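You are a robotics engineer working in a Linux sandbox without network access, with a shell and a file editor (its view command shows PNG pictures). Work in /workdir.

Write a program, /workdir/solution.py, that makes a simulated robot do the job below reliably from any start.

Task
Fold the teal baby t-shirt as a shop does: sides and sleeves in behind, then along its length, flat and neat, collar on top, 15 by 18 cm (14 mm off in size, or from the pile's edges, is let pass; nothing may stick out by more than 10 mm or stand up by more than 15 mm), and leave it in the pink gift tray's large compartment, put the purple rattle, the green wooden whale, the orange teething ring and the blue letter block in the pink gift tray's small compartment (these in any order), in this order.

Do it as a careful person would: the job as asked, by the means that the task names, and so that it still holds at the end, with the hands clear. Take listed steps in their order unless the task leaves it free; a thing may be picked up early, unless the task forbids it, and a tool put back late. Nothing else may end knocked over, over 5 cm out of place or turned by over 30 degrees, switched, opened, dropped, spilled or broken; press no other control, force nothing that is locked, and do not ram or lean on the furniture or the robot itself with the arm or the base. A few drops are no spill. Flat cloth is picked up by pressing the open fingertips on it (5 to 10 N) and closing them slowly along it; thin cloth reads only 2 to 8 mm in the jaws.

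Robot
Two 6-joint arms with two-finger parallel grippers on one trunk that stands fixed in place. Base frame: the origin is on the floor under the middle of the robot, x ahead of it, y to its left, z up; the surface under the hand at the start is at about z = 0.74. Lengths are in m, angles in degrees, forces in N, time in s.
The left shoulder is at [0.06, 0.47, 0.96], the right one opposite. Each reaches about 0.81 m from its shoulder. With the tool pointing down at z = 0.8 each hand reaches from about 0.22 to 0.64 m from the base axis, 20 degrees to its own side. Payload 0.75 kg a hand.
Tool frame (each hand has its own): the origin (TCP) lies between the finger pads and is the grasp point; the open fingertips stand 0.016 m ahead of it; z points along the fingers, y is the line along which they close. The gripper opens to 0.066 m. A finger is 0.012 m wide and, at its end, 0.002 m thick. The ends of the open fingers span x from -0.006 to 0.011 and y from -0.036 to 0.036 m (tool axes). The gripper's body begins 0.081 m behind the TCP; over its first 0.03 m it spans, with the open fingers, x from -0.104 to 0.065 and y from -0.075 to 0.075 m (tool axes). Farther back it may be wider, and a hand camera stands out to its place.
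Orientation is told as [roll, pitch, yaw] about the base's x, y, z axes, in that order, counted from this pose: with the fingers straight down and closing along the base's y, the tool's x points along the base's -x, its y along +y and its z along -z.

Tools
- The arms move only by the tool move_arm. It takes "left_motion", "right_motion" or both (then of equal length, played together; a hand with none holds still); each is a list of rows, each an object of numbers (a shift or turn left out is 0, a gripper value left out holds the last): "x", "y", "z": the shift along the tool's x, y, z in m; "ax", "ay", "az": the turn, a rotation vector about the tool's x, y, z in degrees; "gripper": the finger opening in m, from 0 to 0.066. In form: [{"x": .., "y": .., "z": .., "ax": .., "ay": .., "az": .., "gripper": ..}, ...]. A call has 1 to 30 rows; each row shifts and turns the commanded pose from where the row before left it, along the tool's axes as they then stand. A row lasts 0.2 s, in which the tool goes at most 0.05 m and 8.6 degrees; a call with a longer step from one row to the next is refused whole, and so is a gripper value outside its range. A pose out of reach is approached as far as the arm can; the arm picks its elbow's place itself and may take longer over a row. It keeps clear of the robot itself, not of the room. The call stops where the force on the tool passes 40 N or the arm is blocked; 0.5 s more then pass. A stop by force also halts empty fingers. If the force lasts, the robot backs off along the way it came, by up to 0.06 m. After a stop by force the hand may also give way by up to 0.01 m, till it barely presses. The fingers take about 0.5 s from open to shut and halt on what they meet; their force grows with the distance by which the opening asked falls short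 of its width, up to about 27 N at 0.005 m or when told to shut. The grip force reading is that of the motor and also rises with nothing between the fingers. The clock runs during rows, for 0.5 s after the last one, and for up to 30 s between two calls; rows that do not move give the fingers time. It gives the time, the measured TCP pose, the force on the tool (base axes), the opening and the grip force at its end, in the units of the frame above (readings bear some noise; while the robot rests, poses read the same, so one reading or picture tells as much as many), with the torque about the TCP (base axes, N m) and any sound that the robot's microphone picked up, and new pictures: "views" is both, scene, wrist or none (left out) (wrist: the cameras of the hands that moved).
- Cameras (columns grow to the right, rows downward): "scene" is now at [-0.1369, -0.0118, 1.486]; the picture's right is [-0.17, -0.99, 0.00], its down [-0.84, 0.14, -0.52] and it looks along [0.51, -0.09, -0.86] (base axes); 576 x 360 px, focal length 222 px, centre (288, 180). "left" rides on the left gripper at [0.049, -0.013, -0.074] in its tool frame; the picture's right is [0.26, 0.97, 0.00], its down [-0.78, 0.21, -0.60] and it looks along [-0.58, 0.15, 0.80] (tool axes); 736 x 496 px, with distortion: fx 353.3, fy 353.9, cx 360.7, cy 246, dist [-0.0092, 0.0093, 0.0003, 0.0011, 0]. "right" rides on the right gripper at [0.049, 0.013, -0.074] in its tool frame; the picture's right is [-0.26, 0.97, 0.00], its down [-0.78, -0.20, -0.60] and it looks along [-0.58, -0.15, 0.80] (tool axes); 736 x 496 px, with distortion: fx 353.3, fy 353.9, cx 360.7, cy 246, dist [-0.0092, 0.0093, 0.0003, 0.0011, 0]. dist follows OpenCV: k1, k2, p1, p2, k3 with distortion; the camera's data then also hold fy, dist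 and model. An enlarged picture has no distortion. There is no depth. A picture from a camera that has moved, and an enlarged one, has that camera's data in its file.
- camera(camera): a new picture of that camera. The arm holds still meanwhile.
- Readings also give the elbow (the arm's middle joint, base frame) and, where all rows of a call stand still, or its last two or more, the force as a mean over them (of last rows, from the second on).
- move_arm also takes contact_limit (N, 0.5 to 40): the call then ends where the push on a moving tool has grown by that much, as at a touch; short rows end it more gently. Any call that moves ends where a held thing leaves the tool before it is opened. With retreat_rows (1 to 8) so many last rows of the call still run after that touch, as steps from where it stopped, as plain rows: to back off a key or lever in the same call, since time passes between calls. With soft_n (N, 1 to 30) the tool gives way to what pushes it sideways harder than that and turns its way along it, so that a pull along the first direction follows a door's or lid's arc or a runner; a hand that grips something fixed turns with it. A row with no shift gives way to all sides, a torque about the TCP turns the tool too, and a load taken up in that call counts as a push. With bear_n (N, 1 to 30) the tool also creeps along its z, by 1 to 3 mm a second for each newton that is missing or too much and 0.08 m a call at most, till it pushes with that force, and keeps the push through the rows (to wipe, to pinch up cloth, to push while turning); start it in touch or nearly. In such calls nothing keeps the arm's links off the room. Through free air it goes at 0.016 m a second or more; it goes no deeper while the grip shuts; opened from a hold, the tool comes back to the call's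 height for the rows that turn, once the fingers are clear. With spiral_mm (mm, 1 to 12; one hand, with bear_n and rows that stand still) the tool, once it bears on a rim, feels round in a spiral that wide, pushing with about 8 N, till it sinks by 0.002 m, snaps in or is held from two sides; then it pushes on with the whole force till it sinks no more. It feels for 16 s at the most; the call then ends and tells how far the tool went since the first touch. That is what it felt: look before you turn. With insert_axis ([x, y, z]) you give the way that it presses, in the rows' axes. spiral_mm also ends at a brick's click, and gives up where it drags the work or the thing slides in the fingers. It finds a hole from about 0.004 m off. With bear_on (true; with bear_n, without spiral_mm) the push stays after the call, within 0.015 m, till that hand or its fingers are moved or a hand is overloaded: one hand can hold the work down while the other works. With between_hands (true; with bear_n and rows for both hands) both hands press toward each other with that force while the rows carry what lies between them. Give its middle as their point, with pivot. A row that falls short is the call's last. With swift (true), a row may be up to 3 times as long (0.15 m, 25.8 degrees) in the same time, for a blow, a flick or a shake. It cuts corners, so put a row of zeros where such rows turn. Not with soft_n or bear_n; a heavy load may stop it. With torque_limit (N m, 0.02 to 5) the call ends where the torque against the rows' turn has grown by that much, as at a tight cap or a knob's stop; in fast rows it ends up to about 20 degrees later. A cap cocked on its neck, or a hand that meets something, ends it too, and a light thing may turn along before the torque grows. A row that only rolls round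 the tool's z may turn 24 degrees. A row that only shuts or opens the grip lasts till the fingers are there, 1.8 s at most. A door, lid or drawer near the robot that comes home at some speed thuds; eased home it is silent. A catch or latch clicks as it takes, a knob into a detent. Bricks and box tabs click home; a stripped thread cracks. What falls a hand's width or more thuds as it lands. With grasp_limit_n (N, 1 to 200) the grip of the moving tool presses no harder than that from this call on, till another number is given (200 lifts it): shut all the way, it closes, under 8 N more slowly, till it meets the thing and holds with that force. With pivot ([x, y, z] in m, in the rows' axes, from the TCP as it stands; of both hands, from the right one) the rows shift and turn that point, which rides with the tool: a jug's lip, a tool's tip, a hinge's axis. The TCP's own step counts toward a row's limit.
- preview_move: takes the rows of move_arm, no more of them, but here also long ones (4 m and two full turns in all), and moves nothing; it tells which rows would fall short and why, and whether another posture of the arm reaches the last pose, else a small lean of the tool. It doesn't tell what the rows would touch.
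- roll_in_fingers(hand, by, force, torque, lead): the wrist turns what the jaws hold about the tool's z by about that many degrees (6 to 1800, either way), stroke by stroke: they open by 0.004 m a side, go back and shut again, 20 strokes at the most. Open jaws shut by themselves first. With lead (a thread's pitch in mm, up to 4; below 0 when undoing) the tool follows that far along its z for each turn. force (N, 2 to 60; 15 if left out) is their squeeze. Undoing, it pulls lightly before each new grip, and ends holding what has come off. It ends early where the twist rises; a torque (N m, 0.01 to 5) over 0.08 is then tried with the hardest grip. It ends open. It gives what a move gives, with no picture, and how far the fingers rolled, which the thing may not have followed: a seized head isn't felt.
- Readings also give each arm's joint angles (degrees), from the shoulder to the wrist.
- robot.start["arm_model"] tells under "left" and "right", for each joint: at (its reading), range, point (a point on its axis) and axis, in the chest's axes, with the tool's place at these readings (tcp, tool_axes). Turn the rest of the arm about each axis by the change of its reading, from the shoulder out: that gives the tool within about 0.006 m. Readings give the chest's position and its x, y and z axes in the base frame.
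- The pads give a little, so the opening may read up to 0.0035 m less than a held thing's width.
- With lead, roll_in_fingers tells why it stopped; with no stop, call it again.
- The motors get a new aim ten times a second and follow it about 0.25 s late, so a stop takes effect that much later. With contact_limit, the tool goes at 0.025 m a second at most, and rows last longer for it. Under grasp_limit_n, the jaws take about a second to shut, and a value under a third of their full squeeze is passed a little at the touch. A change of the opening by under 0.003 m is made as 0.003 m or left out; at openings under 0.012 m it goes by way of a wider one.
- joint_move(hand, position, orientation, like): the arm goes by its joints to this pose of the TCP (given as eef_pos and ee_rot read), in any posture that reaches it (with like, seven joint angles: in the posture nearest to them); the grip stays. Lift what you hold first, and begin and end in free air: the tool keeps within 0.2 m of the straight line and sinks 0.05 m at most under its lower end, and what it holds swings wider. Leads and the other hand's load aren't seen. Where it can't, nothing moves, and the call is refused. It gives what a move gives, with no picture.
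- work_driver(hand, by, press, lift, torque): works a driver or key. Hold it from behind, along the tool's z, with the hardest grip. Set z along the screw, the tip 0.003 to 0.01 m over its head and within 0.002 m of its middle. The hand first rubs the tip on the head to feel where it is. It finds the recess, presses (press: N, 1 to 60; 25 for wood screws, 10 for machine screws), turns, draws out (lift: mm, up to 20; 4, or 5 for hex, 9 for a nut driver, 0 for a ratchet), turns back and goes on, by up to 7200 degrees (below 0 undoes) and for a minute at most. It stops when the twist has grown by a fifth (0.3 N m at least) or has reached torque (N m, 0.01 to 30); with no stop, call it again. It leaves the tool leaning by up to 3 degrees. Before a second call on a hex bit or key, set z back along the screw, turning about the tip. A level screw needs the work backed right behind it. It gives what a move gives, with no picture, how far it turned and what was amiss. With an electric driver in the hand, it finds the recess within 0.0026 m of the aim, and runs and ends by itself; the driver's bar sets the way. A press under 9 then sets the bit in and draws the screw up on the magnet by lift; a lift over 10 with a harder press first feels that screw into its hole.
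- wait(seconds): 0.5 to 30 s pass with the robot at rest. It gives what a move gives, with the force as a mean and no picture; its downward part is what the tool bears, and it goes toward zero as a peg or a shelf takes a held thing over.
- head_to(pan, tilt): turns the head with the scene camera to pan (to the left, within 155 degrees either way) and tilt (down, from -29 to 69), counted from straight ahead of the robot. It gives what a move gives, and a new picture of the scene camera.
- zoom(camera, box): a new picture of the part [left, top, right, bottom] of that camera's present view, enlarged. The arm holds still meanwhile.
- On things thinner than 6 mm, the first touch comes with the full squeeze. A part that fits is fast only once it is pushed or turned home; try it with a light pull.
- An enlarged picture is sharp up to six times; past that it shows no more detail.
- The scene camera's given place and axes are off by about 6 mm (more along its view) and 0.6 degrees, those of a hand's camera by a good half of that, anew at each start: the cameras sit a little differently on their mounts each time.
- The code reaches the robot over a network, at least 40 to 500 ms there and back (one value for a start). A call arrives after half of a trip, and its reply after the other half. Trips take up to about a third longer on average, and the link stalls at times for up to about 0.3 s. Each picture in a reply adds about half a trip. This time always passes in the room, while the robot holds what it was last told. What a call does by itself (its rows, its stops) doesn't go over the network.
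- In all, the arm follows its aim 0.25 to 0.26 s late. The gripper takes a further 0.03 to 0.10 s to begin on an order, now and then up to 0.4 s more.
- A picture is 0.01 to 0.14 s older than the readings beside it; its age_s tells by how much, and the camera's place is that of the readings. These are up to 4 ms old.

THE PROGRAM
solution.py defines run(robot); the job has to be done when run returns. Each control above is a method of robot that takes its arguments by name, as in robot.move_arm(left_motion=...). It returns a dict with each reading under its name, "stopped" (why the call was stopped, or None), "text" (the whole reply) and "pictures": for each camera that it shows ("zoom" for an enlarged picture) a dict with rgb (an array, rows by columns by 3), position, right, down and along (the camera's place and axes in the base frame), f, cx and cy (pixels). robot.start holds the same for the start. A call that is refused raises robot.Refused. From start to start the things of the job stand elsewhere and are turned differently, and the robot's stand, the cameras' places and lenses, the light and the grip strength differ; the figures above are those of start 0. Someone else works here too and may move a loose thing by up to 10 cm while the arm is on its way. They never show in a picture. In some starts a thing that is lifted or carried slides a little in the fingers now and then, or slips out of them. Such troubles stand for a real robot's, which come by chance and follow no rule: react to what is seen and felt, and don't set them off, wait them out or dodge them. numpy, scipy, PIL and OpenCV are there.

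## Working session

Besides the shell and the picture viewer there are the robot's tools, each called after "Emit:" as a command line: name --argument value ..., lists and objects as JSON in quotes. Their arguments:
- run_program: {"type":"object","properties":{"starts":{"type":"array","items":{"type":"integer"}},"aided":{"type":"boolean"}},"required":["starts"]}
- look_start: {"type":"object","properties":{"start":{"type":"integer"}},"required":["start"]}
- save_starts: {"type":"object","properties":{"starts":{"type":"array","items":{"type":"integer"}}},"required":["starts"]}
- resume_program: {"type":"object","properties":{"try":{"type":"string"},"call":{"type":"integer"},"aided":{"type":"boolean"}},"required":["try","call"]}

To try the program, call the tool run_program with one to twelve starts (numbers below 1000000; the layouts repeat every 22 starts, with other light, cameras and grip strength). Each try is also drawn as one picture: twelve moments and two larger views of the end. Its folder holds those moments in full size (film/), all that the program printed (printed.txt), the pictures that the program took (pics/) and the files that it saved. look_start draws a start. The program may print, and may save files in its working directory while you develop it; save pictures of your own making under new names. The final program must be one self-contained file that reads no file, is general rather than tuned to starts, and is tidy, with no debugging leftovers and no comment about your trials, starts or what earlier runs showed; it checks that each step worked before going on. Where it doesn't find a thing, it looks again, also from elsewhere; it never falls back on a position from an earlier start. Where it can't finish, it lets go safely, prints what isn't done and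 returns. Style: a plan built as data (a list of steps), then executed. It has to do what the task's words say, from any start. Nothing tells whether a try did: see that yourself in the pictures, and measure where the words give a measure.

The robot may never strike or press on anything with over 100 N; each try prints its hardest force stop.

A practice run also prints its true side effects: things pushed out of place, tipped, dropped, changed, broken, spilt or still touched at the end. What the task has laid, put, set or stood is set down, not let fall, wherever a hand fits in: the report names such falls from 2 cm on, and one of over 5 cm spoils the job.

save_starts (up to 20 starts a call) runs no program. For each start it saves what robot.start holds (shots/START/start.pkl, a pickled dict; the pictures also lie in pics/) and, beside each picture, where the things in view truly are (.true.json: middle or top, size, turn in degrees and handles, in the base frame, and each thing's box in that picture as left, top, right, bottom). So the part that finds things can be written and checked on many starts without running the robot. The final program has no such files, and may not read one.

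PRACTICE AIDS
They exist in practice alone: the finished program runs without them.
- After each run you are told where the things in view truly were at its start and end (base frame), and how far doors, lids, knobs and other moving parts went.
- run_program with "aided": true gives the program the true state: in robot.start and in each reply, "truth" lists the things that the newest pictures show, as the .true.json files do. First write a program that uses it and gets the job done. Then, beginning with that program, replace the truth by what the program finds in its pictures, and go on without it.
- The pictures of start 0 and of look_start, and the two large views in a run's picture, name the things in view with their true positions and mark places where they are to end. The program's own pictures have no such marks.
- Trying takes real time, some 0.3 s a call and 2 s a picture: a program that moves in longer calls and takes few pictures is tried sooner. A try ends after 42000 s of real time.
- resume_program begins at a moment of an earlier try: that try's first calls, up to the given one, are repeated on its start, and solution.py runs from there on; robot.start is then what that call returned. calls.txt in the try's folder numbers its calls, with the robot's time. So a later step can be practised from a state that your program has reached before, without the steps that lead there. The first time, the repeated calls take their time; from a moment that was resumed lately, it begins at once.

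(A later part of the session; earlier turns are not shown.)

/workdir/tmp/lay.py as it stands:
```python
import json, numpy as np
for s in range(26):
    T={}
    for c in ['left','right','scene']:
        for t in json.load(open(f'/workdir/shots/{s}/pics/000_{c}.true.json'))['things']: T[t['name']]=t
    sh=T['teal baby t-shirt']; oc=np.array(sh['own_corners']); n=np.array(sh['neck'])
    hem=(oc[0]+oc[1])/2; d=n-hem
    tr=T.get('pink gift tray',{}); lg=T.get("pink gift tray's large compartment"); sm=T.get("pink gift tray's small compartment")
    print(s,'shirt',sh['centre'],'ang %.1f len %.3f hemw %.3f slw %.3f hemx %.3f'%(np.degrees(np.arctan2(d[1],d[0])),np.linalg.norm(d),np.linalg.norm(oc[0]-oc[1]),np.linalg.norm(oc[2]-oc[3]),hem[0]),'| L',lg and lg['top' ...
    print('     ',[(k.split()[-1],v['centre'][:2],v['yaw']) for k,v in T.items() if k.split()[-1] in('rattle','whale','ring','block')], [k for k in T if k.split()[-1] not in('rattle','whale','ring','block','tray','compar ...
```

```bash
cd /workdir && ls && wc -l dev/*.py && cat dev/core.py
```

```text
dev
pics
runs
shots
solution.py
start0
tmp
   11 dev/an1.py
   54 dev/an2.py
   18 dev/an3.py
   38 dev/an4.py
   30 dev/an5.py
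  110 dev/base.py
  488 dev/core.py
   22 dev/e1.py
   19 dev/e2.py
   67 dev/e3.py
   14 dev/sheet.py
  871 total
import cv2
import numpy as np
from scipy.optimize import least_squares
from scipy.spatial.transform import Rotation
import time, os, pickle  #dbg

# ---------------------------------------------------------------- geometry

TABLE = 0.74                    # height of the table top
CLOTH = TABLE + 0.004           # height of the flat shirt's edge
UP = np.array([0.0, 0.0, 1.0])
DOWN = np.diag([-1.0, 1.0, -1.0])   # tool axes with the fingers straight down
HANDS = ("left", "right")
SIDE = {"left": 1, "right": -1}
OTHER = {"left": "right", "right": "left"}


class Failure(Exception):
    """A step could not be done."""


def vec(*values):
    return np.array(values, float)


def turn(rotvec):
    return Rotation.from_rotvec(rotvec).as_matrix()


def rotvec(matrix):
    return Rotation.from_matrix(matrix).as_rotvec()


def orient(heading, tilt=0.0, roll=0.0):
    """Tool axes: fingers down, leaning by tilt toward heading, closing across it."""
    return Rotation.from_euler("ZYX", [heading, -tilt, roll], degrees=True).as_matrix() @ DOWN


def unit(degrees):
    return vec(np.cos(np.radians(degrees)), np.sin(np.radians(degrees)), 0.0)


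def bearing(direction):
    return np.degrees(np.arctan2(direction[1], direction[0]))


def wrap(angle, period=360.0):
    return (angle + period / 2) % period - period / 2


class Frame:
    """A place on the table: u runs along the angle, v to its left."""

    def __init__(self, x, y, angle):
        self.origin, self.angle = vec(x, y, TABLE), angle
        self.u, self.v = unit(angle), unit(angle + 90)

    def at(self, u, v, height=0.0):
        return self.origin + u * self.u + v * self.v + height * UP

    def local(self, points):
        offset = np.asarray(points)[..., :2] - self.origin[:2]
        return np.stack([offset @ self.u[:2], offset @ self.v[:2]], -1)
    def __repr__(self): return 'Frame(%.4f, %.4f, %.1f)' % (*self.origin[:2], self.angle)  #dbg


def outline_distance(points, polygon):
    """Signed distance of 2D points from a closed polygon."""
    edge = np.roll(polygon, -1, 0) - polygon
    offset = points[:, None] - polygon
    share = np.clip((offset * edge).sum(-1) / (edge * edge).sum(-1), 0, 1)
    offset = offset - share[..., None] * edge
    distance = np.hypot(offset[..., 0], offset[..., 1])
    rows, nearest = np.arange(len(points)), distance.argmin(1)
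    edge, offset = edge[nearest], offset[rows, nearest]
    return distance[rows, nearest] * np.sign(edge[:, 0] * offset[:, 1] - edge[:, 1] * offset[:, 0])


# -------------------------------------------------------------- kinematics

UPPER_ARM, FOREARM, HAND = 0.3059, 0.3, 0.216   # HAND: wrist to fingertips
TIP = 0.016                                     # fingertips ahead of the TCP
TOOL_IN_WRIST = np.array([[0.0, 0, 1], [0, 1, 0], [-1, 0, 0]])


class Arm:
    """One arm. A pose is (middle of the fingertips, tool axes)."""

    def __init__(self, name, reply):
        self.name = name
        self.shoulder = vec(*reply["chest position"]) + vec(*reply["arm_model"][name]["point"][1])
        self.errors = np.zeros(12)          # joint zeros, camera shift, camera turn
        self.command = self.reading(reply)  # as the motors count it
        self.trim = np.zeros(3)             # added to every aim, against friction and sag
        self.aim = self.command

    def reading(self, reply):
        axes = Rotation.from_euler("xyz", reply[self.name + "_ee_rot"], degrees=True).as_matrix() @ DOWN
        return vec(*reply[self.name + "_eef_pos"]) + TIP * axes[:, 2], axes

    def joints(self, pose):
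        wrist = pose[0] - HAND * pose[1][:, 2] - self.shoulder
        out, span = np.hypot(wrist[0], wrist[1]), np.linalg.norm(wrist)
        azimuth = np.arctan2(wrist[1], wrist[0])
        cosine = (UPPER_ARM ** 2 + span ** 2 - FOREARM ** 2) / (2 * UPPER_ARM * span)
        upper = np.arctan2(wrist[2], out) + np.arccos(np.clip(cosine, -1, 1))
        fore = np.arctan2(wrist[2] - UPPER_ARM * np.sin(upper), out - UPPER_ARM * np.cos(upper))
        base = Rotation.from_euler("ZY", [azimuth, -fore]).as_matrix()
        hand = Rotation.from_matrix(base.T @ pose[1] @ TOOL_IN_WRIST.T).as_euler("XYX")
        return vec(azimuth, upper, fore - upper, *hand)

    def pose(self, joints):
        azimuth, upper, fore = joints[0], joints[1], joints[1] + joints[2]
        axes = (Rotation.from_euler("ZY", [azimuth, -fore]) * Rotation.from_euler("XYX", joints[3:])).as_matrix()
        axes = axes @ TOOL_IN_WRIST
        out = UPPER_ARM * np.cos(upper) + FOREARM * np.cos(fore)
        height = UPPER_ARM * np.sin(upper) + FOREARM * np.sin(fore)
        return self.shoulder + vec(out * np.cos(azimuth), out * np.sin(azimuth), height) + HAND * axes[:, 2], axes

    def true(self, read):
        return self.pose(self.joints(read) + self.errors[:6])

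    def as_read(self, true):
        return self.pose(self.joints(true) - self.errors[:6])

    def reaches(self, pose):
        span = np.linalg.norm(pose[0] - HAND * pose[1][:, 2] - self.shoulder)
        return span < 0.583 and self.joints(pose)[1] > np.radians(13.5)

    def leaned(self, tip, axes, toward=None, most=48):
        """The pose with the least further lean (outward, or toward a heading) that is in reach."""
        toward = bearing(tip - self.shoulder) if toward is None else toward
        for lean in np.arange(0, most + 0.1, 1.0):
            pose = tip, turn(np.radians(lean) * unit(toward - 90)) @ axes
            if self.reaches(pose):
                break
        return pose

    def level(self, tip, heading, most=48):
        """A pose in reach whose fingers close along the table, across the heading."""
        outward = abs(wrap(bearing(tip - self.shoulder) - heading)) < 90
        return self.leaned(tip, orient(heading), heading if outward else heading + 180, most)


# ----------------------------------------------------------------- cameras

class View:
    """A picture with its camera's corrected place and axes."""

    def __init__(self, picture, arm=None, reply=None):
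        self.rgb, self.arm = picture["rgb"], arm
        self.focal = vec(picture["f"], picture.get("fy", picture["f"]))
        self.centre = vec(picture["cx"], picture["cy"])
        self.dist = np.array(picture.get("dist", np.zeros(5)), float)
        left, _, right = np.linalg.svd(np.stack([picture["right"], picture["down"], picture["along"]], 1))
        self.given = vec(*picture["position"]), left @ right
        if arm:
            read = arm.reading(reply)
            self.joints = arm.joints(read)
            self.given = read[1].T @ (self.given[0] - read[0]), read[1].T @ self.given[1]
        self.place, self.axes = self.given

    def correct(self, errors):
        """Apply a mount's shift and turn, preceded for a hand camera by the joint zeros."""
        self.place, self.axes = self.given[0] + errors[-6:-3], turn(errors[-3:]) @ self.given[1]
        if self.arm:
            self.tool = self.arm.pose(self.joints + errors[:6])
            self.place, self.axes = self.tool[0] + self.tool[1] @ self.place, self.tool[1] @ self.axes
        return self

    def rays(self, pixels):
        flat = (np.atleast_2d(pixels) + 0.5 - self.centre) / self.focal
        if self.dist.any():
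            flat = cv2.undistortPoints(flat[:, None], np.eye(3), self.dist)[:, 0]
        return np.column_stack([flat, np.ones(len(flat))])

    def meet(self, rays, height):
        rays = rays @ self.axes.T
        return self.place + rays * ((height - self.place[2]) / np.minimum(rays[:, 2], -1e-3))[:, None]

    def points(self, pixels, height):
        return self.meet(self.rays(pixels), height)

    def pixels(self, points):
        local = (np.atleast_2d(points) - self.place) @ self.axes
        flat = local[:, :2] / np.maximum(local[:, 2:], 1e-3)
        radius2 = (flat ** 2).sum(1, keepdims=True)
        return flat * (1 + self.dist[0] * radius2 + self.dist[1] * radius2 ** 2) * self.focal + self.centre - 0.5

    def shares(self):
        """Red, green and blue shares of each pixel, and its brightness."""
        rgb = cv2.GaussianBlur(self.rgb, (0, 0), 0.8).astype(np.float32)
        total = rgb.sum(-1) + 1
        return rgb[..., 0] / total, rgb[..., 1] / total, rgb[..., 2] / total, total


def box(size):
    return np.ones((size, size), np.uint8)


def cloth_mask(view):
    red, green, blue, total = view.shares()
    mask = (green - red > 0.09) & (blue - red > 0.07) & (abs(green - blue) < 0.085) & (total > 80)
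    return cv2.morphologyEx(mask.astype(np.uint8), cv2.MORPH_OPEN, box(3))


def table_mask(view):
    red, green, blue, total = view.shares()
    mask = (red - blue > 0.05) & (green - blue > 0.05) & (abs(red - green) < 0.06) & (total > 170)
    return mask.astype(np.uint8)


def cloth_edge(view, ground=None, count=150):
    """Pixels (to a fraction) where the shirt borders on the ground, by default the table."""
    cloth = cloth_mask(view)
    ground = table_mask(view) if ground is None else ground
    outlines = [c[:, 0] for c in cv2.findContours(cloth, cv2.RETR_EXTERNAL, cv2.CHAIN_APPROX_NONE)[0]
                if cv2.contourArea(c) > 300]
    if not outlines:
        return np.zeros((0, 2))
    col, row = np.concatenate(outlines).T
    beside = cv2.dilate(cv2.erode(ground, box(3)), box(11))
    foreign = cv2.dilate(cv2.erode(1 - (cloth | ground), box(5)), box(13))
    keep = (beside[row, col] > 0) & (foreign[row, col] == 0)
    keep &= (col > 4) & (row > 4) & (col < cloth.shape[1] - 5) & (row < cloth.shape[0] - 5)
    stride = max(1, keep.sum() // count)
    col, row = col[keep][::stride], row[keep][::stride]
    if not len(col):
        return np.zeros((0, 2))
    soft = cv2.GaussianBlur(cloth.astype(np.float32), (0, 0), 2)
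    normal = -np.stack([cv2.Sobel(soft, -1, 1, 0)[row, col], cv2.Sobel(soft, -1, 0, 1)[row, col]], -1)
    normal /= np.linalg.norm(normal, axis=1, keepdims=True) + 1e-9
    pixels, steps = np.column_stack([col, row]), np.arange(-3, 4.01, 0.25)
    across = (pixels[:, None] + steps[:, None] * normal[:, None]).astype(np.float32)
    red = cv2.GaussianBlur(view.rgb[..., 0].astype(np.float32), (0, 0), 0.8)
    rise = np.maximum(np.diff(cv2.remap(red, across[..., 0], across[..., 1], cv2.INTER_LINEAR), axis=1), 0) ** 2
    return pixels + normal * (rise @ (steps[1:] - 0.125) / (rise.sum(1) + 1e-9))[:, None]


# The flat shirt's outline: u from the hem to the collar, v to the side.
HALF_SHIRT = np.array([(0.0, 0.1356), (0.2055, 0.1358), (0.1911, 0.1729), (0.2666, 0.2208), (0.2955, 0.1717),
                       (0.3151, 0.1331), (0.3475, 0.0593), (0.3585, 0.0462), (0.3474, 0.0243)])
SHIRT = np.concatenate([HALF_SHIRT, [(0.3442, 0.0)], HALF_SHIRT[::-1] * [1, -1]])
SHIRT_MIDDLE = 0.183


def fit_outline(points, polygon, guess, within=0.004):
    """The frame in which the polygon fits the points, and the share of points that lie on it."""
    state = vec(*guess.origin[:2], guess.angle)
    for scale in (0.01, within / 4):
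        fit = least_squares(lambda s: outline_distance(Frame(*s).local(points), polygon) / scale, state,
                            x_scale=[0.01, 0.01, 3], loss="cauchy", max_nfev=30)
        state = fit.x
    return Frame(*state), np.mean(abs(fit.fun) < 4)


def fingertip_corners(views):
    """The outer corner of each open fingertip: (point in tool axes, pixel) pairs."""
    brightest = np.max([cv2.GaussianBlur(view.rgb, (0, 0), 0.7).max(-1) for view in views], 0).astype(np.float32)
    view, found = views[0], []
    for side in (1, -1):
        corner = vec(0.008, 0.033 * side, 0)
        col, row = np.round(view.pixels(view.tool[0] + view.tool[1] @ corner)[0]).astype(int)
        patch = cv2.resize(brightest[row - 40:row + 40, col - 40:col + 40], None, fx=4, fy=4)
        dark = patch < (np.percentile(patch, 4) + np.percentile(patch, 50)) / 2
        count, labels, stats, _ = cv2.connectedComponentsWithStats(dark.astype(np.uint8))
        if count > 1:
            rows, cols = np.nonzero(labels == 1 + stats[1:, 4].argmax())
            score = -rows - cols * side * (0.15 if side == SIDE[view.arm.name] else 1.0)
            best = score > score.max() - 2
            found.append((corner, (vec(cols[best].mean(), rows[best].mean()) + 0.5) / 4 - 40.5 + (col, row)))
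    return found


# ------------------------------------------------------------------- robot

OPEN = 0.066


class Rig:
    """The robot, moved and read in true base coordinates."""

    def __init__(self, robot):
        self.robot, self.reply = robot, robot.start
        self.arms = {hand: Arm(hand, robot.start) for hand in HANDS}
        self.scene_errors = np.zeros(6)
        self.scene = View(robot.start["pictures"]["scene"])
        self.t0 = time.time(); self.count = 0; self.trace = []; self.truth = robot.start.get('truth')  #dbg

    def where(self, hand):
        return self.arms[hand].true(self.arms[hand].reading(self.reply))

    def force(self, hand):
        return vec(*self.reply.get(hand + "_mean force", self.reply[hand + "_contact_force"]))

    def opening(self, hand):
        return self.reply[hand + "_opening"]

    def play(self, paths, **options):
        """Run {hand: [(tip, axes, opening or None), ...]}, a row each. Returns why it stopped, or None."""
        length = max(map(len, paths.values()))
        for first in range(0, length, 30):
            motions, commands = {}, {}
            for hand, path in paths.items():
                arm, rows = self.arms[hand], []
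                commands[hand] = [arm.command]
                for tip, axes, opening in (path + path[-1:] * length)[first:min(first + 30, length)]:
                    before, after = commands[hand][-1], arm.as_read((tip + arm.trim, axes))
                    shift = before[1].T @ (after[0] - TIP * after[1][:, 2] - before[0] + TIP * before[1][:, 2])
                    spin = np.degrees(rotvec(before[1].T @ after[1]))
                    row = {key: round(float(value), 6)
                           for key, value in zip(("x", "y", "z", "ax", "ay", "az"), (*shift, *spin))}
                    rows.append(row if opening is None else {**row, "gripper": float(opening)})
                    commands[hand].append(after)
                motions[hand + "_motion"] = rows
            self.reply = self.robot.move_arm(**motions, **options)
            for hand, poses in commands.items():
                arm = self.arms[hand]
                arm.command = poses[-1]
                if self.reply["stopped"] and OTHER[hand] + " hand out of reach" not in self.reply["stopped"]:
                    arm.command, arm.trim = arm.reading(self.reply), np.zeros(3)
                tip, axes = arm.true(arm.command)
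                arm.aim = tip - arm.trim, axes
            self.log_move(paths)  #dbg
            if self.reply["stopped"]:
                return self.reply["stopped"]
        return None

    def line(self, starts, goals, step=0.035, spin=7.5, opening=None):
        """Straight paths of equal length from starts to goals."""
        spins = {hand: rotvec(starts[hand][1].T @ goals[hand][1]) for hand in goals}
        rows = int(np.ceil(max(max(np.linalg.norm(goals[hand][0] - starts[hand][0]) / step,
                                   np.degrees(np.linalg.norm(spins[hand])) / spin, 1) for hand in goals)))
        return {hand: [(starts[hand][0] + (goals[hand][0] - starts[hand][0]) * k / rows,
                        starts[hand][1] @ turn(spins[hand] * k / rows), opening) for k in range(1, rows + 1)]
                for hand in goals}

    def go(self, *stages, step=0.035, spin=7.5, opening=None, rest=0, **options):
        """Move through the stages, each {hand: pose}, in straight lines."""
        at = {hand: self.arms[hand].aim for stage in stages for hand in stage}
        paths = {hand: [] for hand in at}
        for stage in stages:
            for hand, path in self.line(at, {**at, **stage}, step, spin, opening).items():
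                paths[hand] += path
            at.update(stage)
        return self.play({hand: path + path[-1:] * rest for hand, path in paths.items()}, **options)

    def shifted(self, hands, shift):
        return {hand: (self.arms[hand].aim[0] + shift, self.arms[hand].aim[1]) for hand in hands}

    def jaws(self, hands, openings, **options):
        return self.play({hand: [(*self.arms[hand].aim, opening) for opening in openings] for hand in hands},
                         **options)

    def settle(self, hands, within=0.0015, weights=(1, 1, 1), tries=3):
        """Trim the commands until the fingertips stand at their aims."""
        for _ in range(tries):
            misses = {hand: (self.arms[hand].aim[0] - self.where(hand)[0]) * weights for hand in hands}
            misses = {hand: miss for hand, miss in misses.items() if np.linalg.norm(miss) > within}
            if not misses:
                return
            for hand, miss in misses.items():
                self.arms[hand].trim = np.clip(self.arms[hand].trim + miss, -0.015, 0.015)
            self.jaws(misses, [None])

    def turn_head(self, pan, tilt):
        self.reply = self.robot.head_to(pan=pan, tilt=tilt)
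        self.scene = View(self.reply["pictures"]["scene"]).correct(self.scene_errors)

    def look(self, point, width):
        """An enlarged scene picture that spans about this width at the point."""
        rows, cols = self.scene.rgb.shape[:2]
        half = width / 2 * self.scene.focal[0] / ((point - self.scene.place) @ self.scene.axes[:, 2])
        half = np.clip(half, cols / 12, cols / 2) * vec(1, rows / cols)
        middle = np.clip(self.scene.pixels(point)[0], half, vec(cols, rows) - half)
        reply = self.robot.zoom(camera="scene", box=[int(round(v)) for v in (*(middle - half), *(middle + half))])
        self.truth = reply.get('truth')  #dbg
        return View(reply["pictures"]["zoom"]).correct(self.scene_errors)

    def look_with(self, hand):
        picture = self.robot.camera(camera=hand)["pictures"][hand]
        return View(picture, self.arms[hand], self.reply).correct(self.arms[hand].errors)

    def calibrate(self, scene_views, hand_views, shirt):
        """Find the arms' and cameras' errors that make all views agree on the flat shirt."""
        views = scene_views + hand_views["left"] + hand_views["right"]
        rays = [view.rays(pixels) if len(pixels) else np.zeros((0, 3))
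                for view in views for pixels in [cloth_edge(view, count=70)]]
        corners = {hand: fingertip_corners(hand_views[hand]) for hand in HANDS}
        arm_spread = vec(0.012, 0.006, 0.008, 0.04, 0.025, 0.04, *[0.002] * 3, *[0.005] * 3)
        spread = np.concatenate([[0.004] * 3, [0.007] * 3, arm_spread, arm_spread])
        parts = {None: slice(3, 9), self.arms["left"]: slice(9, 21), self.arms["right"]: slice(21, 33)}

        def misfit(state, scale):
            frame, terms = Frame(*state[:3]), [state[3:] / spread]
            for view, ray in zip(views, rays):
                view.correct(state[parts[view.arm]])
                error = outline_distance(frame.local(view.meet(ray, CLOTH)), SHIRT) / scale
                terms.append(0.4 * np.sign(error) * np.sqrt(np.log1p(error ** 2)))
            for hand in HANDS:
                view = hand_views[hand][0]
                for corner, pixel in corners[hand]:
                    error = (view.pixels(view.tool[0] + view.tool[1] @ corner)[0] - pixel) / 8000 / scale
                    terms.append(3 * np.arctan(error / 3))
            return np.concatenate(terms)

        state = np.concatenate([shirt.origin[:2], [shirt.angle], np.zeros(30)])
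        for scale in (0.015, 0.004, 0.0012):
            state = least_squares(misfit, state, args=(scale,), x_scale=[0.01, 0.01, 1, *spread], max_nfev=8).x
        misfit(state, scale)
        shirt = Frame(*state[:3])
        agreement = [np.mean(abs(outline_distance(shirt.local(view.meet(ray, CLOTH)), SHIRT)) < 0.004)
                     for view, ray in zip(views, rays) if len(ray)]
        self.scene_errors = state[parts[None]]
        self.scene.correct(self.scene_errors)
        for arm in self.arms.values():
            arm.errors, arm.trim = state[parts[arm]], np.zeros(3)
            arm.aim = arm.true(arm.command)
        self.note('calib', shirt, np.round(agreement, 2), [len(r) for r in rays], '\n ', np.round(state[3:9] * ([1000] * 3 + [57.3] * 3), 1), *[np.round(a.errors * ([57.3] * 6 + [1000] * 3 + [57.3] * 3), 1) for a in self.arms.values()])  #dbg
        return shirt, agreement
#dbg{
    def note(self, *a):
        with open('log.txt', 'a') as f: print('#', *a, file=f)
    def log_move(self, hs):
        import inspect
        names = [f.function for f in inspect.stack(0)[2:6] if f.function not in ('play', 'go', 'jaws', '<lambda>')]
        o = '%-9s w%.0f t%.1f' % (names[0][:9], time.time()-self.t0, self.reply['time'])
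        for h in hs:
            a = self.arms[h]; p, R = self.where(h)
            o += ' | %s %s e%s r%s F%s o%.1f g%.0f' % (h[0], np.round(p*1000).astype(int), np.round((p-a.aim[0])*1000).astype(int), np.round(np.degrees(rotvec(R@a.aim[1].T))).astype(int), np.round(self.force(h)).astype(int), self.opening(h)*1000, self.reply[h+'_grasp_force'])
        extra = [l for l in self.reply['text'].split('\n') if not l.startswith(('left_', 'right_', 'time', 'chest', 'head', 'left joints', 'right joints'))]
        with open('log.txt', 'a') as f: print(o, self.reply['stopped'] or '', *[e[:200] for e in extra if not self.reply['stopped']], file=f)
        with open('trace.pkl', 'ab') as f: pickle.dump((names[0], {k: v for k, v in self.reply.items() if k not in ('pictures', 'truth')}, {h: (a.command, a.aim, a.trim, a.errors) for h, a in self.arms.items()}, self.scene_errors), f)
    def keep(self, view, tag):
        self.count += 1; cv2.imwrite('d%03d_%s.jpg' % (self.count, tag), view.rgb[..., ::-1], [cv2.IMWRITE_JPEG_QUALITY, 95])
        with open('views.pkl', 'ab') as f: pickle.dump((self.count, tag, {k: (v.name if k == 'arm' and v else v) for k, v in view.__dict__.items() if k != 'rgb'}), f)
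        return view
    def snap(self, tag, point, width=0.55): return self.keep(self.look(point, width), tag)
    def snap_hand(self, tag, hand): return self.keep(self.look_with(hand), tag + '_' + hand[0])
    def thing(self, name):
        for t in self.truth or []:
            if t['name'].endswith(name): return t
#dbg}


def park_pose(hand):
    return vec(0.3, 0.46 * SIDE[hand], 0.97), orient(0)


def find_shirt(rig):
    """The flat shirt's frame, with its origin in the middle of the hem."""
    for point, width in ((vec(0.45, 0.03, TABLE), 0.85), (vec(0.45, 0.03, TABLE), 1.4)):
        view = rig.look(point, width)
        count, labels, stats, _ = cv2.connectedComponentsWithStats(cloth_mask(view))
        edge = cloth_edge(view)
        if count < 2 or len(edge) < 40:
            continue
        rows, cols = np.nonzero(labels == 1 + stats[1:, 4].argmax())
        middle = view.points(vec(cols.mean(), rows.mean()), CLOTH)[0]
        fits = [fit_outline(view.points(edge, CLOTH), SHIRT, Frame(*(middle - SHIRT_MIDDLE * unit(a))[:2], a), 0.01)
                for a in (0, -30, 30)]
        shirt, share = max(fits, key=lambda fit: fit[1])
        if share > 0.6:
            return shirt
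    raise Failure("the flat shirt is not to be seen")


# Places over the shirt from which the left hand's camera sees its outline: u, v, height, heading, tilt.
SURVEY = [(0.03, 0.19, 0.19, -40, 0), (0.03, 0.0, 0.13, 5, 0), (0.15, 0.09, 0.09, -30, 0),
          (0.21, 0.19, 0.11, -95, 0), (0.17, 0.0, 0.11, -50, 22)]


def survey(rig):
    rig.turn_head(0, 52)
    rig.go({hand: park_pose(hand) for hand in HANDS}, opening=OPEN, step=0.04)
    shirt = find_shirt(rig)
    scene_views = [rig.look(shirt.at(0.17, 0), 0.65)]
    hand_views = {hand: [] for hand in HANDS}
    for hand in HANDS:
        for u, v, height, heading, tilt in SURVEY:
            tip = shirt.at(u, v * SIDE[hand], height)
            tip[0] = max(tip[0], 0.28)
            rig.go({hand: rig.arms[hand].leaned(tip, orient(heading * SIDE[hand], tilt))}, step=0.04, rest=1)
            hand_views[hand].append(rig.look_with(hand))
        rig.go({hand: park_pose(hand)}, step=0.04)
    scene_views.append(rig.look(shirt.at(0.17, 0), 0.65))
    shirt, agreement = rig.calibrate(scene_views, hand_views, shirt)
    return shirt
```

```bash
cd /workdir && cat dev/e3.py; python3 tmp/lay.py; ls runs
```

```text
def start_no(): return int(os.getcwd().split('start')[-1])

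def pinch(rig, grasps, depth, gap, press=0.015):
    """grasps: hand -> (edge point, outward bearing, heading)"""
    hands = list(grasps); width = depth + gap
    pose = {}
    for h, (edge, out, heading) in grasps.items():
        pose[h] = rig.arms[h].level(edge + unit(out) * (gap - depth) / 2, heading)
    lift = lambda z: {h: (p + z * UP, R) for h, (p, R) in pose.items()}
    rig.go({h: rig.arms[h].leaned(p + 0.07 * UP, R) for h, (p, R) in pose.items()}, lift(0.03), opening=width)
    rig.go(lift(0.012), step=0.008)
    rig.settle(hands, weights=(1, 1, 0))
    for h in hands: rig.snap_hand('hover', h)
    rig.go(lift(-press), step=0.007, rest=2)
    for h in hands: rig.snap_hand('press', h)
    n = 6; paths = {}
    for h, (edge, out, heading) in grasps.items():
        p, R = rig.arms[h].aim
        paths[h] = [(p - unit(out) * width / 2 * k / n, R, width * (1 - k / n)) for k in range(1, n + 1)]
    rig.play(paths)
    for h in hands: rig.snap_hand('shut', h)

def fold_side(rig, shirt, hand, depth, gap, press):
    s = SIDE[hand]; other = OTHER[hand]; a = shirt.angle; C = shirt.at(0.17, 0)
    cuff = (0.229, 0.197); hem = (0.003, 0.1326)
    pinch(rig, {hand: (shirt.at(cuff[0], s * cuff[1]), a + s * 122, a + s * 32),
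                other: (shirt.at(hem[0], s * hem[1]), a + s * 135, a + s * 45)}, depth, gap, press)
    rig.snap('pinched', C)
    g = {hand: (cuff[0] + 0.003, cuff[1] - 0.005, 32, -32), other: (hem[0] + 0.005, hem[1] - 0.005, 45, 100)}
    paths = {h: [] for h in g}
    for k in np.linspace(0, 1, 21)[1:]:
        for h, (u, v, h0, h1) in g.items():
            r = v - 0.075; th = np.pi * k
            tip = shirt.at(u, s * (0.075 + r * np.cos(th)), 0.8 * r * np.sin(th) + 0.012)
            head = a + s * (h0 + (h1 - h0) * k)
            paths[h].append((*(rig.arms[h].level(tip, head) if h == other else rig.arms[h].leaned(tip, orient(head))), None))
    for h in g: rig.arms[h].trim[:] = 0
    # smooth the lean of the sleeve hand
    R0, R1 = rig.arms[hand].aim[1], paths[hand][-1][1]
    paths[hand] = [(*rig.arms[hand].leaned(p, R0 @ turn(rotvec(R0.T @ R1) * (i + 1) / 20)), None) for i, (p, R, _) in enumerate(paths[hand])]
    rig.go({h: p[0][:2] for h, p in paths.items()}, step=0.015)
    rig.play({h: p[1:10] for h, p in paths.items()})
    rig.snap('mid', C)
    for h in g: rig.snap_hand('mid', h)
    rig.play({h: p[10:] for h, p in paths.items()})
    rig.snap('end', C)
    for h in g: rig.snap_hand('end', h)
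    rig.jaws(g, [0.012, 0.024, 0.024])
    for h in g: rig.snap_hand('open', h)
    rig.go({h: rig.arms[h].leaned(rig.arms[h].aim[0] + 0.06 * UP, rig.arms[h].aim[1]) for h in g}, step=0.02)
    rig.go({h: park_pose(h) for h in HANDS}, step=0.04)
    rig.snap('done', C); rig.note(rig.thing('shirt'))

def run(robot):
    rig = Rig(robot); k = start_no() // 22
    shirt = survey(rig)
    depth, gap, press = {1: (0.012, 0.006, 0.012), 2: (0.018, 0.006, 0.012), 3: (0.026, 0.005, 0.012), 4: (0.022, -0.004, 0.012), 5: (0.016, 0.008, 0.006), 6: (0.016, 0.008, 0.018)}[k]
    if k >= 5:
        d = vec(-0.0, 0.04, 0) if k == 5 else vec(0.04, -0.03, 0)
        pose = {h: rig.arms[h].level(shirt.at(0.17, 0.09 * SIDE[h]), -45 * SIDE[h]) for h in HANDS}
        rig.go({h: (p + 0.03 * UP, R) for h, (p, R) in pose.items()})
        rig.go({h: (p - 0.007 * UP, R) for h, (p, R) in pose.items()}, step=0.008, rest=2)
        rig.go(rig.shifted(HANDS, d), step=0.008, rest=2); rig.snap('slid', shirt.at(0.17, 0))
        rig.go(rig.shifted(HANDS, 0.06 * UP), {h: park_pose(h) for h in HANDS})
        rig.snap('slid', shirt.at(0.17, 0)); shirt = find_shirt(rig); rig.note(shirt, rig.thing('shirt'))
    fold_side(rig, shirt, 'left', depth, gap, press)
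0 shirt [0.445, 0.018, 0.742] ang 2.8 len 0.343 hemw 0.268 slw 0.418 hemx 0.263 | L [0.474, -0.369] S [0.639, -0.341] -80.0 [0.19, 0.336, 0.05]
      [('rattle', [0.339, 0.403], 14.0), ('whale', [0.646, 0.297], -63.0), ('ring', [0.414, 0.233], 60.0), ('block', [0.432, 0.336], -48.0)] []
1 shirt [0.382, 0.014, 0.742] ang 3.6 len 0.343 hemw 0.269 slw 0.418 hemx 0.200 | L [0.423, -0.335] S [0.588, -0.356] -97.0 None
      [('rattle', [0.27, 0.326], -88.0), ('whale', [0.506, 0.343], 159.0), ('ring', [0.348, 0.274], 103.0), ('block', [0.479, 0.502], 92.0)] []
2 shirt [0.46, 0.01, 0.742] ang -0.4 len 0.342 hemw 0.269 slw 0.418 hemx 0.278 | L [0.517, -0.375] S [0.673, -0.318] -70.0 None
      [('rattle', [0.405, 0.293], -153.0), ('whale', [0.647, 0.409], -99.0), ('ring', [0.633, 0.252], 97.0), ('block', [0.381, 0.468], 141.0)] []
3 shirt [0.45, 0.045, 0.742] ang -2.1 len 0.342 hemw 0.269 slw 0.418 hemx 0.268 | L [0.445, -0.353] S [0.608, -0.386] -101.0 None
      [('rattle', [0.383, 0.471], 67.0), ('whale', [0.536, 0.299], -32.0), ('ring', [0.386, 0.292], -120.0), ('block', [0.549, 0.408], 83.0)] []
4 shirt [0.443, 0.006, 0.742] ang 0.3 len 0.343 hemw 0.270 slw 0.419 hemx 0.261 | L [0.454, -0.375] S [0.616, -0.338] -77.0 None
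      [('rattle', [0.358, 0.433], 87.0), ('whale', [0.73, 0.289], 135.0), ('ring', [0.611, 0.297], -146.0), ('block', [0.475, 0.469], -139.0)] []
5 shirt [0.445, 0.076, 0.742] ang -5.2 len 0.343 hemw 0.269 slw 0.419 hemx 0.264 | L [0.441, -0.309] S [0.607, -0.297] -86.0 None
      [('rattle', [0.303, 0.299], 17.0), ('whale', [0.445, 0.378], -2.0), ('ring', [0.365, 0.396], -88.0), ('block', [0.32, 0.459], 94.0)] []
6 shirt [0.445, -0.028, 0.742] ang 5.9 len 0.343 hemw 0.268 slw 0.418 hemx 0.264 | L [0.415, -0.38] S [0.58, -0.36] -83.0 [0.19, 0.336, 0.05]
      [('rattle', [0.358, 0.302], -117.0), ('whale', [0.712, 0.229], -164.0), ('ring', [0.632, 0.303], -101.0), ('block', [0.49, 0.283], -87.0)] []
7 shirt [0.432, 0.022, 0.742] ang -3.8 len 0.343 hemw 0.269 slw 0.418 hemx 0.250 | L [0.426, -0.319] S [0.59, -0.349] -100.0 None
      [('rattle', [0.317, 0.301], -83.0), ('whale', [0.488, 0.393], 81.0), ('ring', [0.408, 0.258], -81.0), ('block', [0.399, 0.455], -31.0)] []
8 shirt [0.472, 0.069, 0.742] ang -4.3 len 0.343 hemw 0.269 slw 0.418 hemx 0.290 | L [0.5, -0.326] S [0.664, -0.353] -99.0 [0.19, 0.336, 0.05]
      [('rattle', [0.352, 0.385], 83.0), ('whale', [0.692, 0.244], 156.0), ('ring', [0.57, 0.351], -93.0), ('block', [0.323, 0.513], -119.0)] []
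9 shirt [0.44, 0.016, 0.742] ang 4.6 len 0.343 hemw 0.270 slw 0.418 hemx 0.258 | L [0.401, -0.326] S [0.566, -0.307] -83.0 [0.19, 0.336, 0.05]
      [('rattle', [0.343, 0.42], -158.0), ('whale', [0.596, 0.315], 97.0), ('ring', [0.291, 0.305], 179.0), ('block', [0.442, 0.527], 35.0)] []
10 shirt [0.466, 0.044, 0.742] ang -0.1 len 0.343 hemw 0.269 slw 0.418 hemx 0.283 | L [0.452, -0.333] S [0.614, -0.369] -102.0 [0.19, 0.336, 0.05]
      [('rattle', [0.29, 0.339], 100.0), ('whale', [0.463, 0.324], -51.0), ('ring', [0.364, 0.303], 73.0), ('block', [0.368, 0.461], 127.0)] []
11 shirt [0.39, 0.026, 0.742] ang -1.6 len 0.343 hemw 0.269 slw 0.418 hemx 0.207 | L [0.378, -0.327] S [0.538, -0.374] -106.0 [0.19, 0.336, 0.05]
      [('rattle', [0.36, 0.379], 83.0), ('whale', [0.492, 0.427], 133.0), ('ring', [0.432, 0.322], -74.0), ('block', [0.355, 0.479], 140.0)] []
12 shirt [0.383, 0.025, 0.742] ang -4.5 len 0.343 hemw 0.269 slw 0.418 hemx 0.201 | L [0.311, -0.317] S [0.477, -0.312] -88.0 [0.19, 0.336, 0.05]
      [('rattle', [0.208, 0.323], 126.0), ('whale', [0.553, 0.354], 71.0), ('ring', [0.371, 0.267], 24.0), ('block', [0.387, 0.432], -52.0)] ['green puzzle box', 'orange jacks box', 'blue marble box']
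13 shirt [0.42, 0.006, 0.742] ang -0.3 len 0.343 hemw 0.269 slw 0.419 hemx 0.237 | L [0.376, -0.304] S [0.542, -0.319] -95.0 [0.19, 0.336, 0.05]
      [('rattle', [0.327, 0.382], -42.0), ('whale', [0.687, 0.221], 9.0), ('ring', [0.608, 0.325], 134.0), ('block', [0.456, 0.498], 169.0)] []
14 shirt [0.45, 0.055, 0.742] ang -3.4 len 0.343 hemw 0.269 slw 0.418 hemx 0.268 | L [0.419, -0.371] S [0.578, -0.324] -74.0 None
      [('rattle', [0.33, 0.288], -163.0), ('whale', [0.689, 0.402], -18.0), ('ring', [0.454, 0.348], 46.0), ('block', [0.42, 0.47], 46.0)] []
15 shirt [0.497, 0.04, 0.742] ang -0.2 len 0.343 hemw 0.270 slw 0.418 hemx 0.315 | L [0.515, -0.332] S [0.666, -0.402] -115.0 [0.19, 0.336, 0.05]
      [('rattle', [0.37, 0.278], 169.0), ('whale', [0.689, 0.283], -66.0), ('ring', [0.544, 0.324], -156.0), ('block', [0.391, 0.45], 59.0)] []
16 shirt [0.457, 0.075, 0.742] ang -0.3 len 0.343 hemw 0.269 slw 0.418 hemx 0.275 | L [0.46, -0.307] S [0.626, -0.287] -83.0 [0.19, 0.336, 0.05]
      [('rattle', [0.286, 0.327], 103.0), ('whale', [0.585, 0.291], -78.0), ('ring', [0.406, 0.321], 100.0), ('block', [0.253, 0.442], 146.0)] []
17 shirt [0.381, 0.067, 0.742] ang -3.5 len 0.343 hemw 0.269 slw 0.418 hemx 0.199 | L [0.414, -0.291] S [0.58, -0.286] -88.0 [0.19, 0.336, 0.05]
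      [('rattle', [0.334, 0.328], 6.0), ('whale', [0.614, 0.355], -125.0), ('ring', [0.547, 0.234], -157.0), ('block', [0.478, 0.441], -83.0)] []
18 shirt [0.457, 0.067, 0.742] ang 0.4 len 0.343 hemw 0.269 slw 0.418 hemx 0.275 | L [0.354, -0.32] S [0.521, -0.321] -90.0 [0.19, 0.336, 0.05]
      [('rattle', [0.266, 0.363], -81.0), ('whale', [0.532, 0.34], -61.0), ('ring', [0.437, 0.326], 159.0), ('block', [0.364, 0.496], 36.0)] []
19 shirt [0.464, 0.03, 0.742] ang 0.1 len 0.343 hemw 0.269 slw 0.418 hemx 0.281 | L [0.451, -0.336] S [0.618, -0.341] -92.0 [0.19, 0.336, 0.05]
      [('rattle', [0.428, 0.377], -168.0), ('whale', [0.598, 0.302], 18.0), ('ring', [0.457, 0.296], 174.0), ('block', [0.413, 0.457], 29.0)] []
20 shirt [0.425, 0.047, 0.742] ang 0.3 len 0.343 hemw 0.269 slw 0.418 hemx 0.242 | L [0.459, -0.365] S [0.623, -0.336] -80.0 [0.19, 0.336, 0.05]
      [('rattle', [0.355, 0.336], -110.0), ('whale', [0.688, 0.338], -13.0), ('ring', [0.568, 0.304], -52.0), ('block', [0.447, 0.427], -73.0)] []
21 shirt [0.474, 0.089, 0.742] ang 5.9 len 0.343 hemw 0.268 slw 0.418 hemx 0.292 | L [0.346, -0.301] S [0.51, -0.329] -100.0 [0.19, 0.336, 0.05]
      [('rattle', [0.257, 0.405], -107.0), ('whale', [0.694, 0.279], 26.0), ('ring', [0.392, 0.294], -143.0), ('block', [0.492, 0.398], -83.0)] []
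22 shirt [0.445, 0.018, 0.742] ang 2.8 len 0.343 hemw 0.268 slw 0.418 hemx 0.263 | L [0.474, -0.369] S [0.639, -0.341] -80.0 [0.19, 0.336, 0.05]
      [('rattle', [0.339, 0.403], 14.0), ('whale', [0.646, 0.297], -63.0), ('ring', [0.414, 0.233], 60.0), ('block', [0.432, 0.336], -48.0)] []
23 shirt [0.382, 0.014, 0.742] ang 3.6 len 0.343 hemw 0.270 slw 0.418 hemx 0.200 | L [0.423, -0.335] S [0.588, -0.356] -97.0 [0.19, 0.336, 0.05]
      [('rattle', [0.27, 0.326], -88.0), ('whale', [0.506, 0.343], 159.0), ('ring', [0.347, 0.274], 103.0), ('block', [0.479, 0.502], 92.0)] []
24 shirt [0.46, 0.01, 0.742] ang -0.3 len 0.342 hemw 0.270 slw 0.418 hemx 0.278 | L [0.517, -0.375] S [0.673, -0.319] -70.0 [0.19, 0.336, 0.05]
      [('rattle', [0.405, 0.292], -153.0), ('whale', [0.648, 0.408], -99.0), ('ring', [0.633, 0.252], 97.0), ('block', [0.381, 0.467], 141.0)] []
25 shirt [0.45, 0.045, 0.742] ang -2.1 len 0.342 hemw 0.269 slw 0.418 hemx 0.268 | L [0.445, -0.353] S [0.608, -0.386] -101.0 None
      [('rattle', [0.383, 0.471], 67.0), ('whale', [0.536, 0.299], -32.0), ('ring', [0.386, 0.292], -120.0), ('block', [0.549, 0.408], 83.0)] []
003_start1
004_start0
005_start0
006_start0
006_start10
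006_start3
006_start7
007_start110
007_start132
007_start22
007_start44
007_start66
007_start88
```

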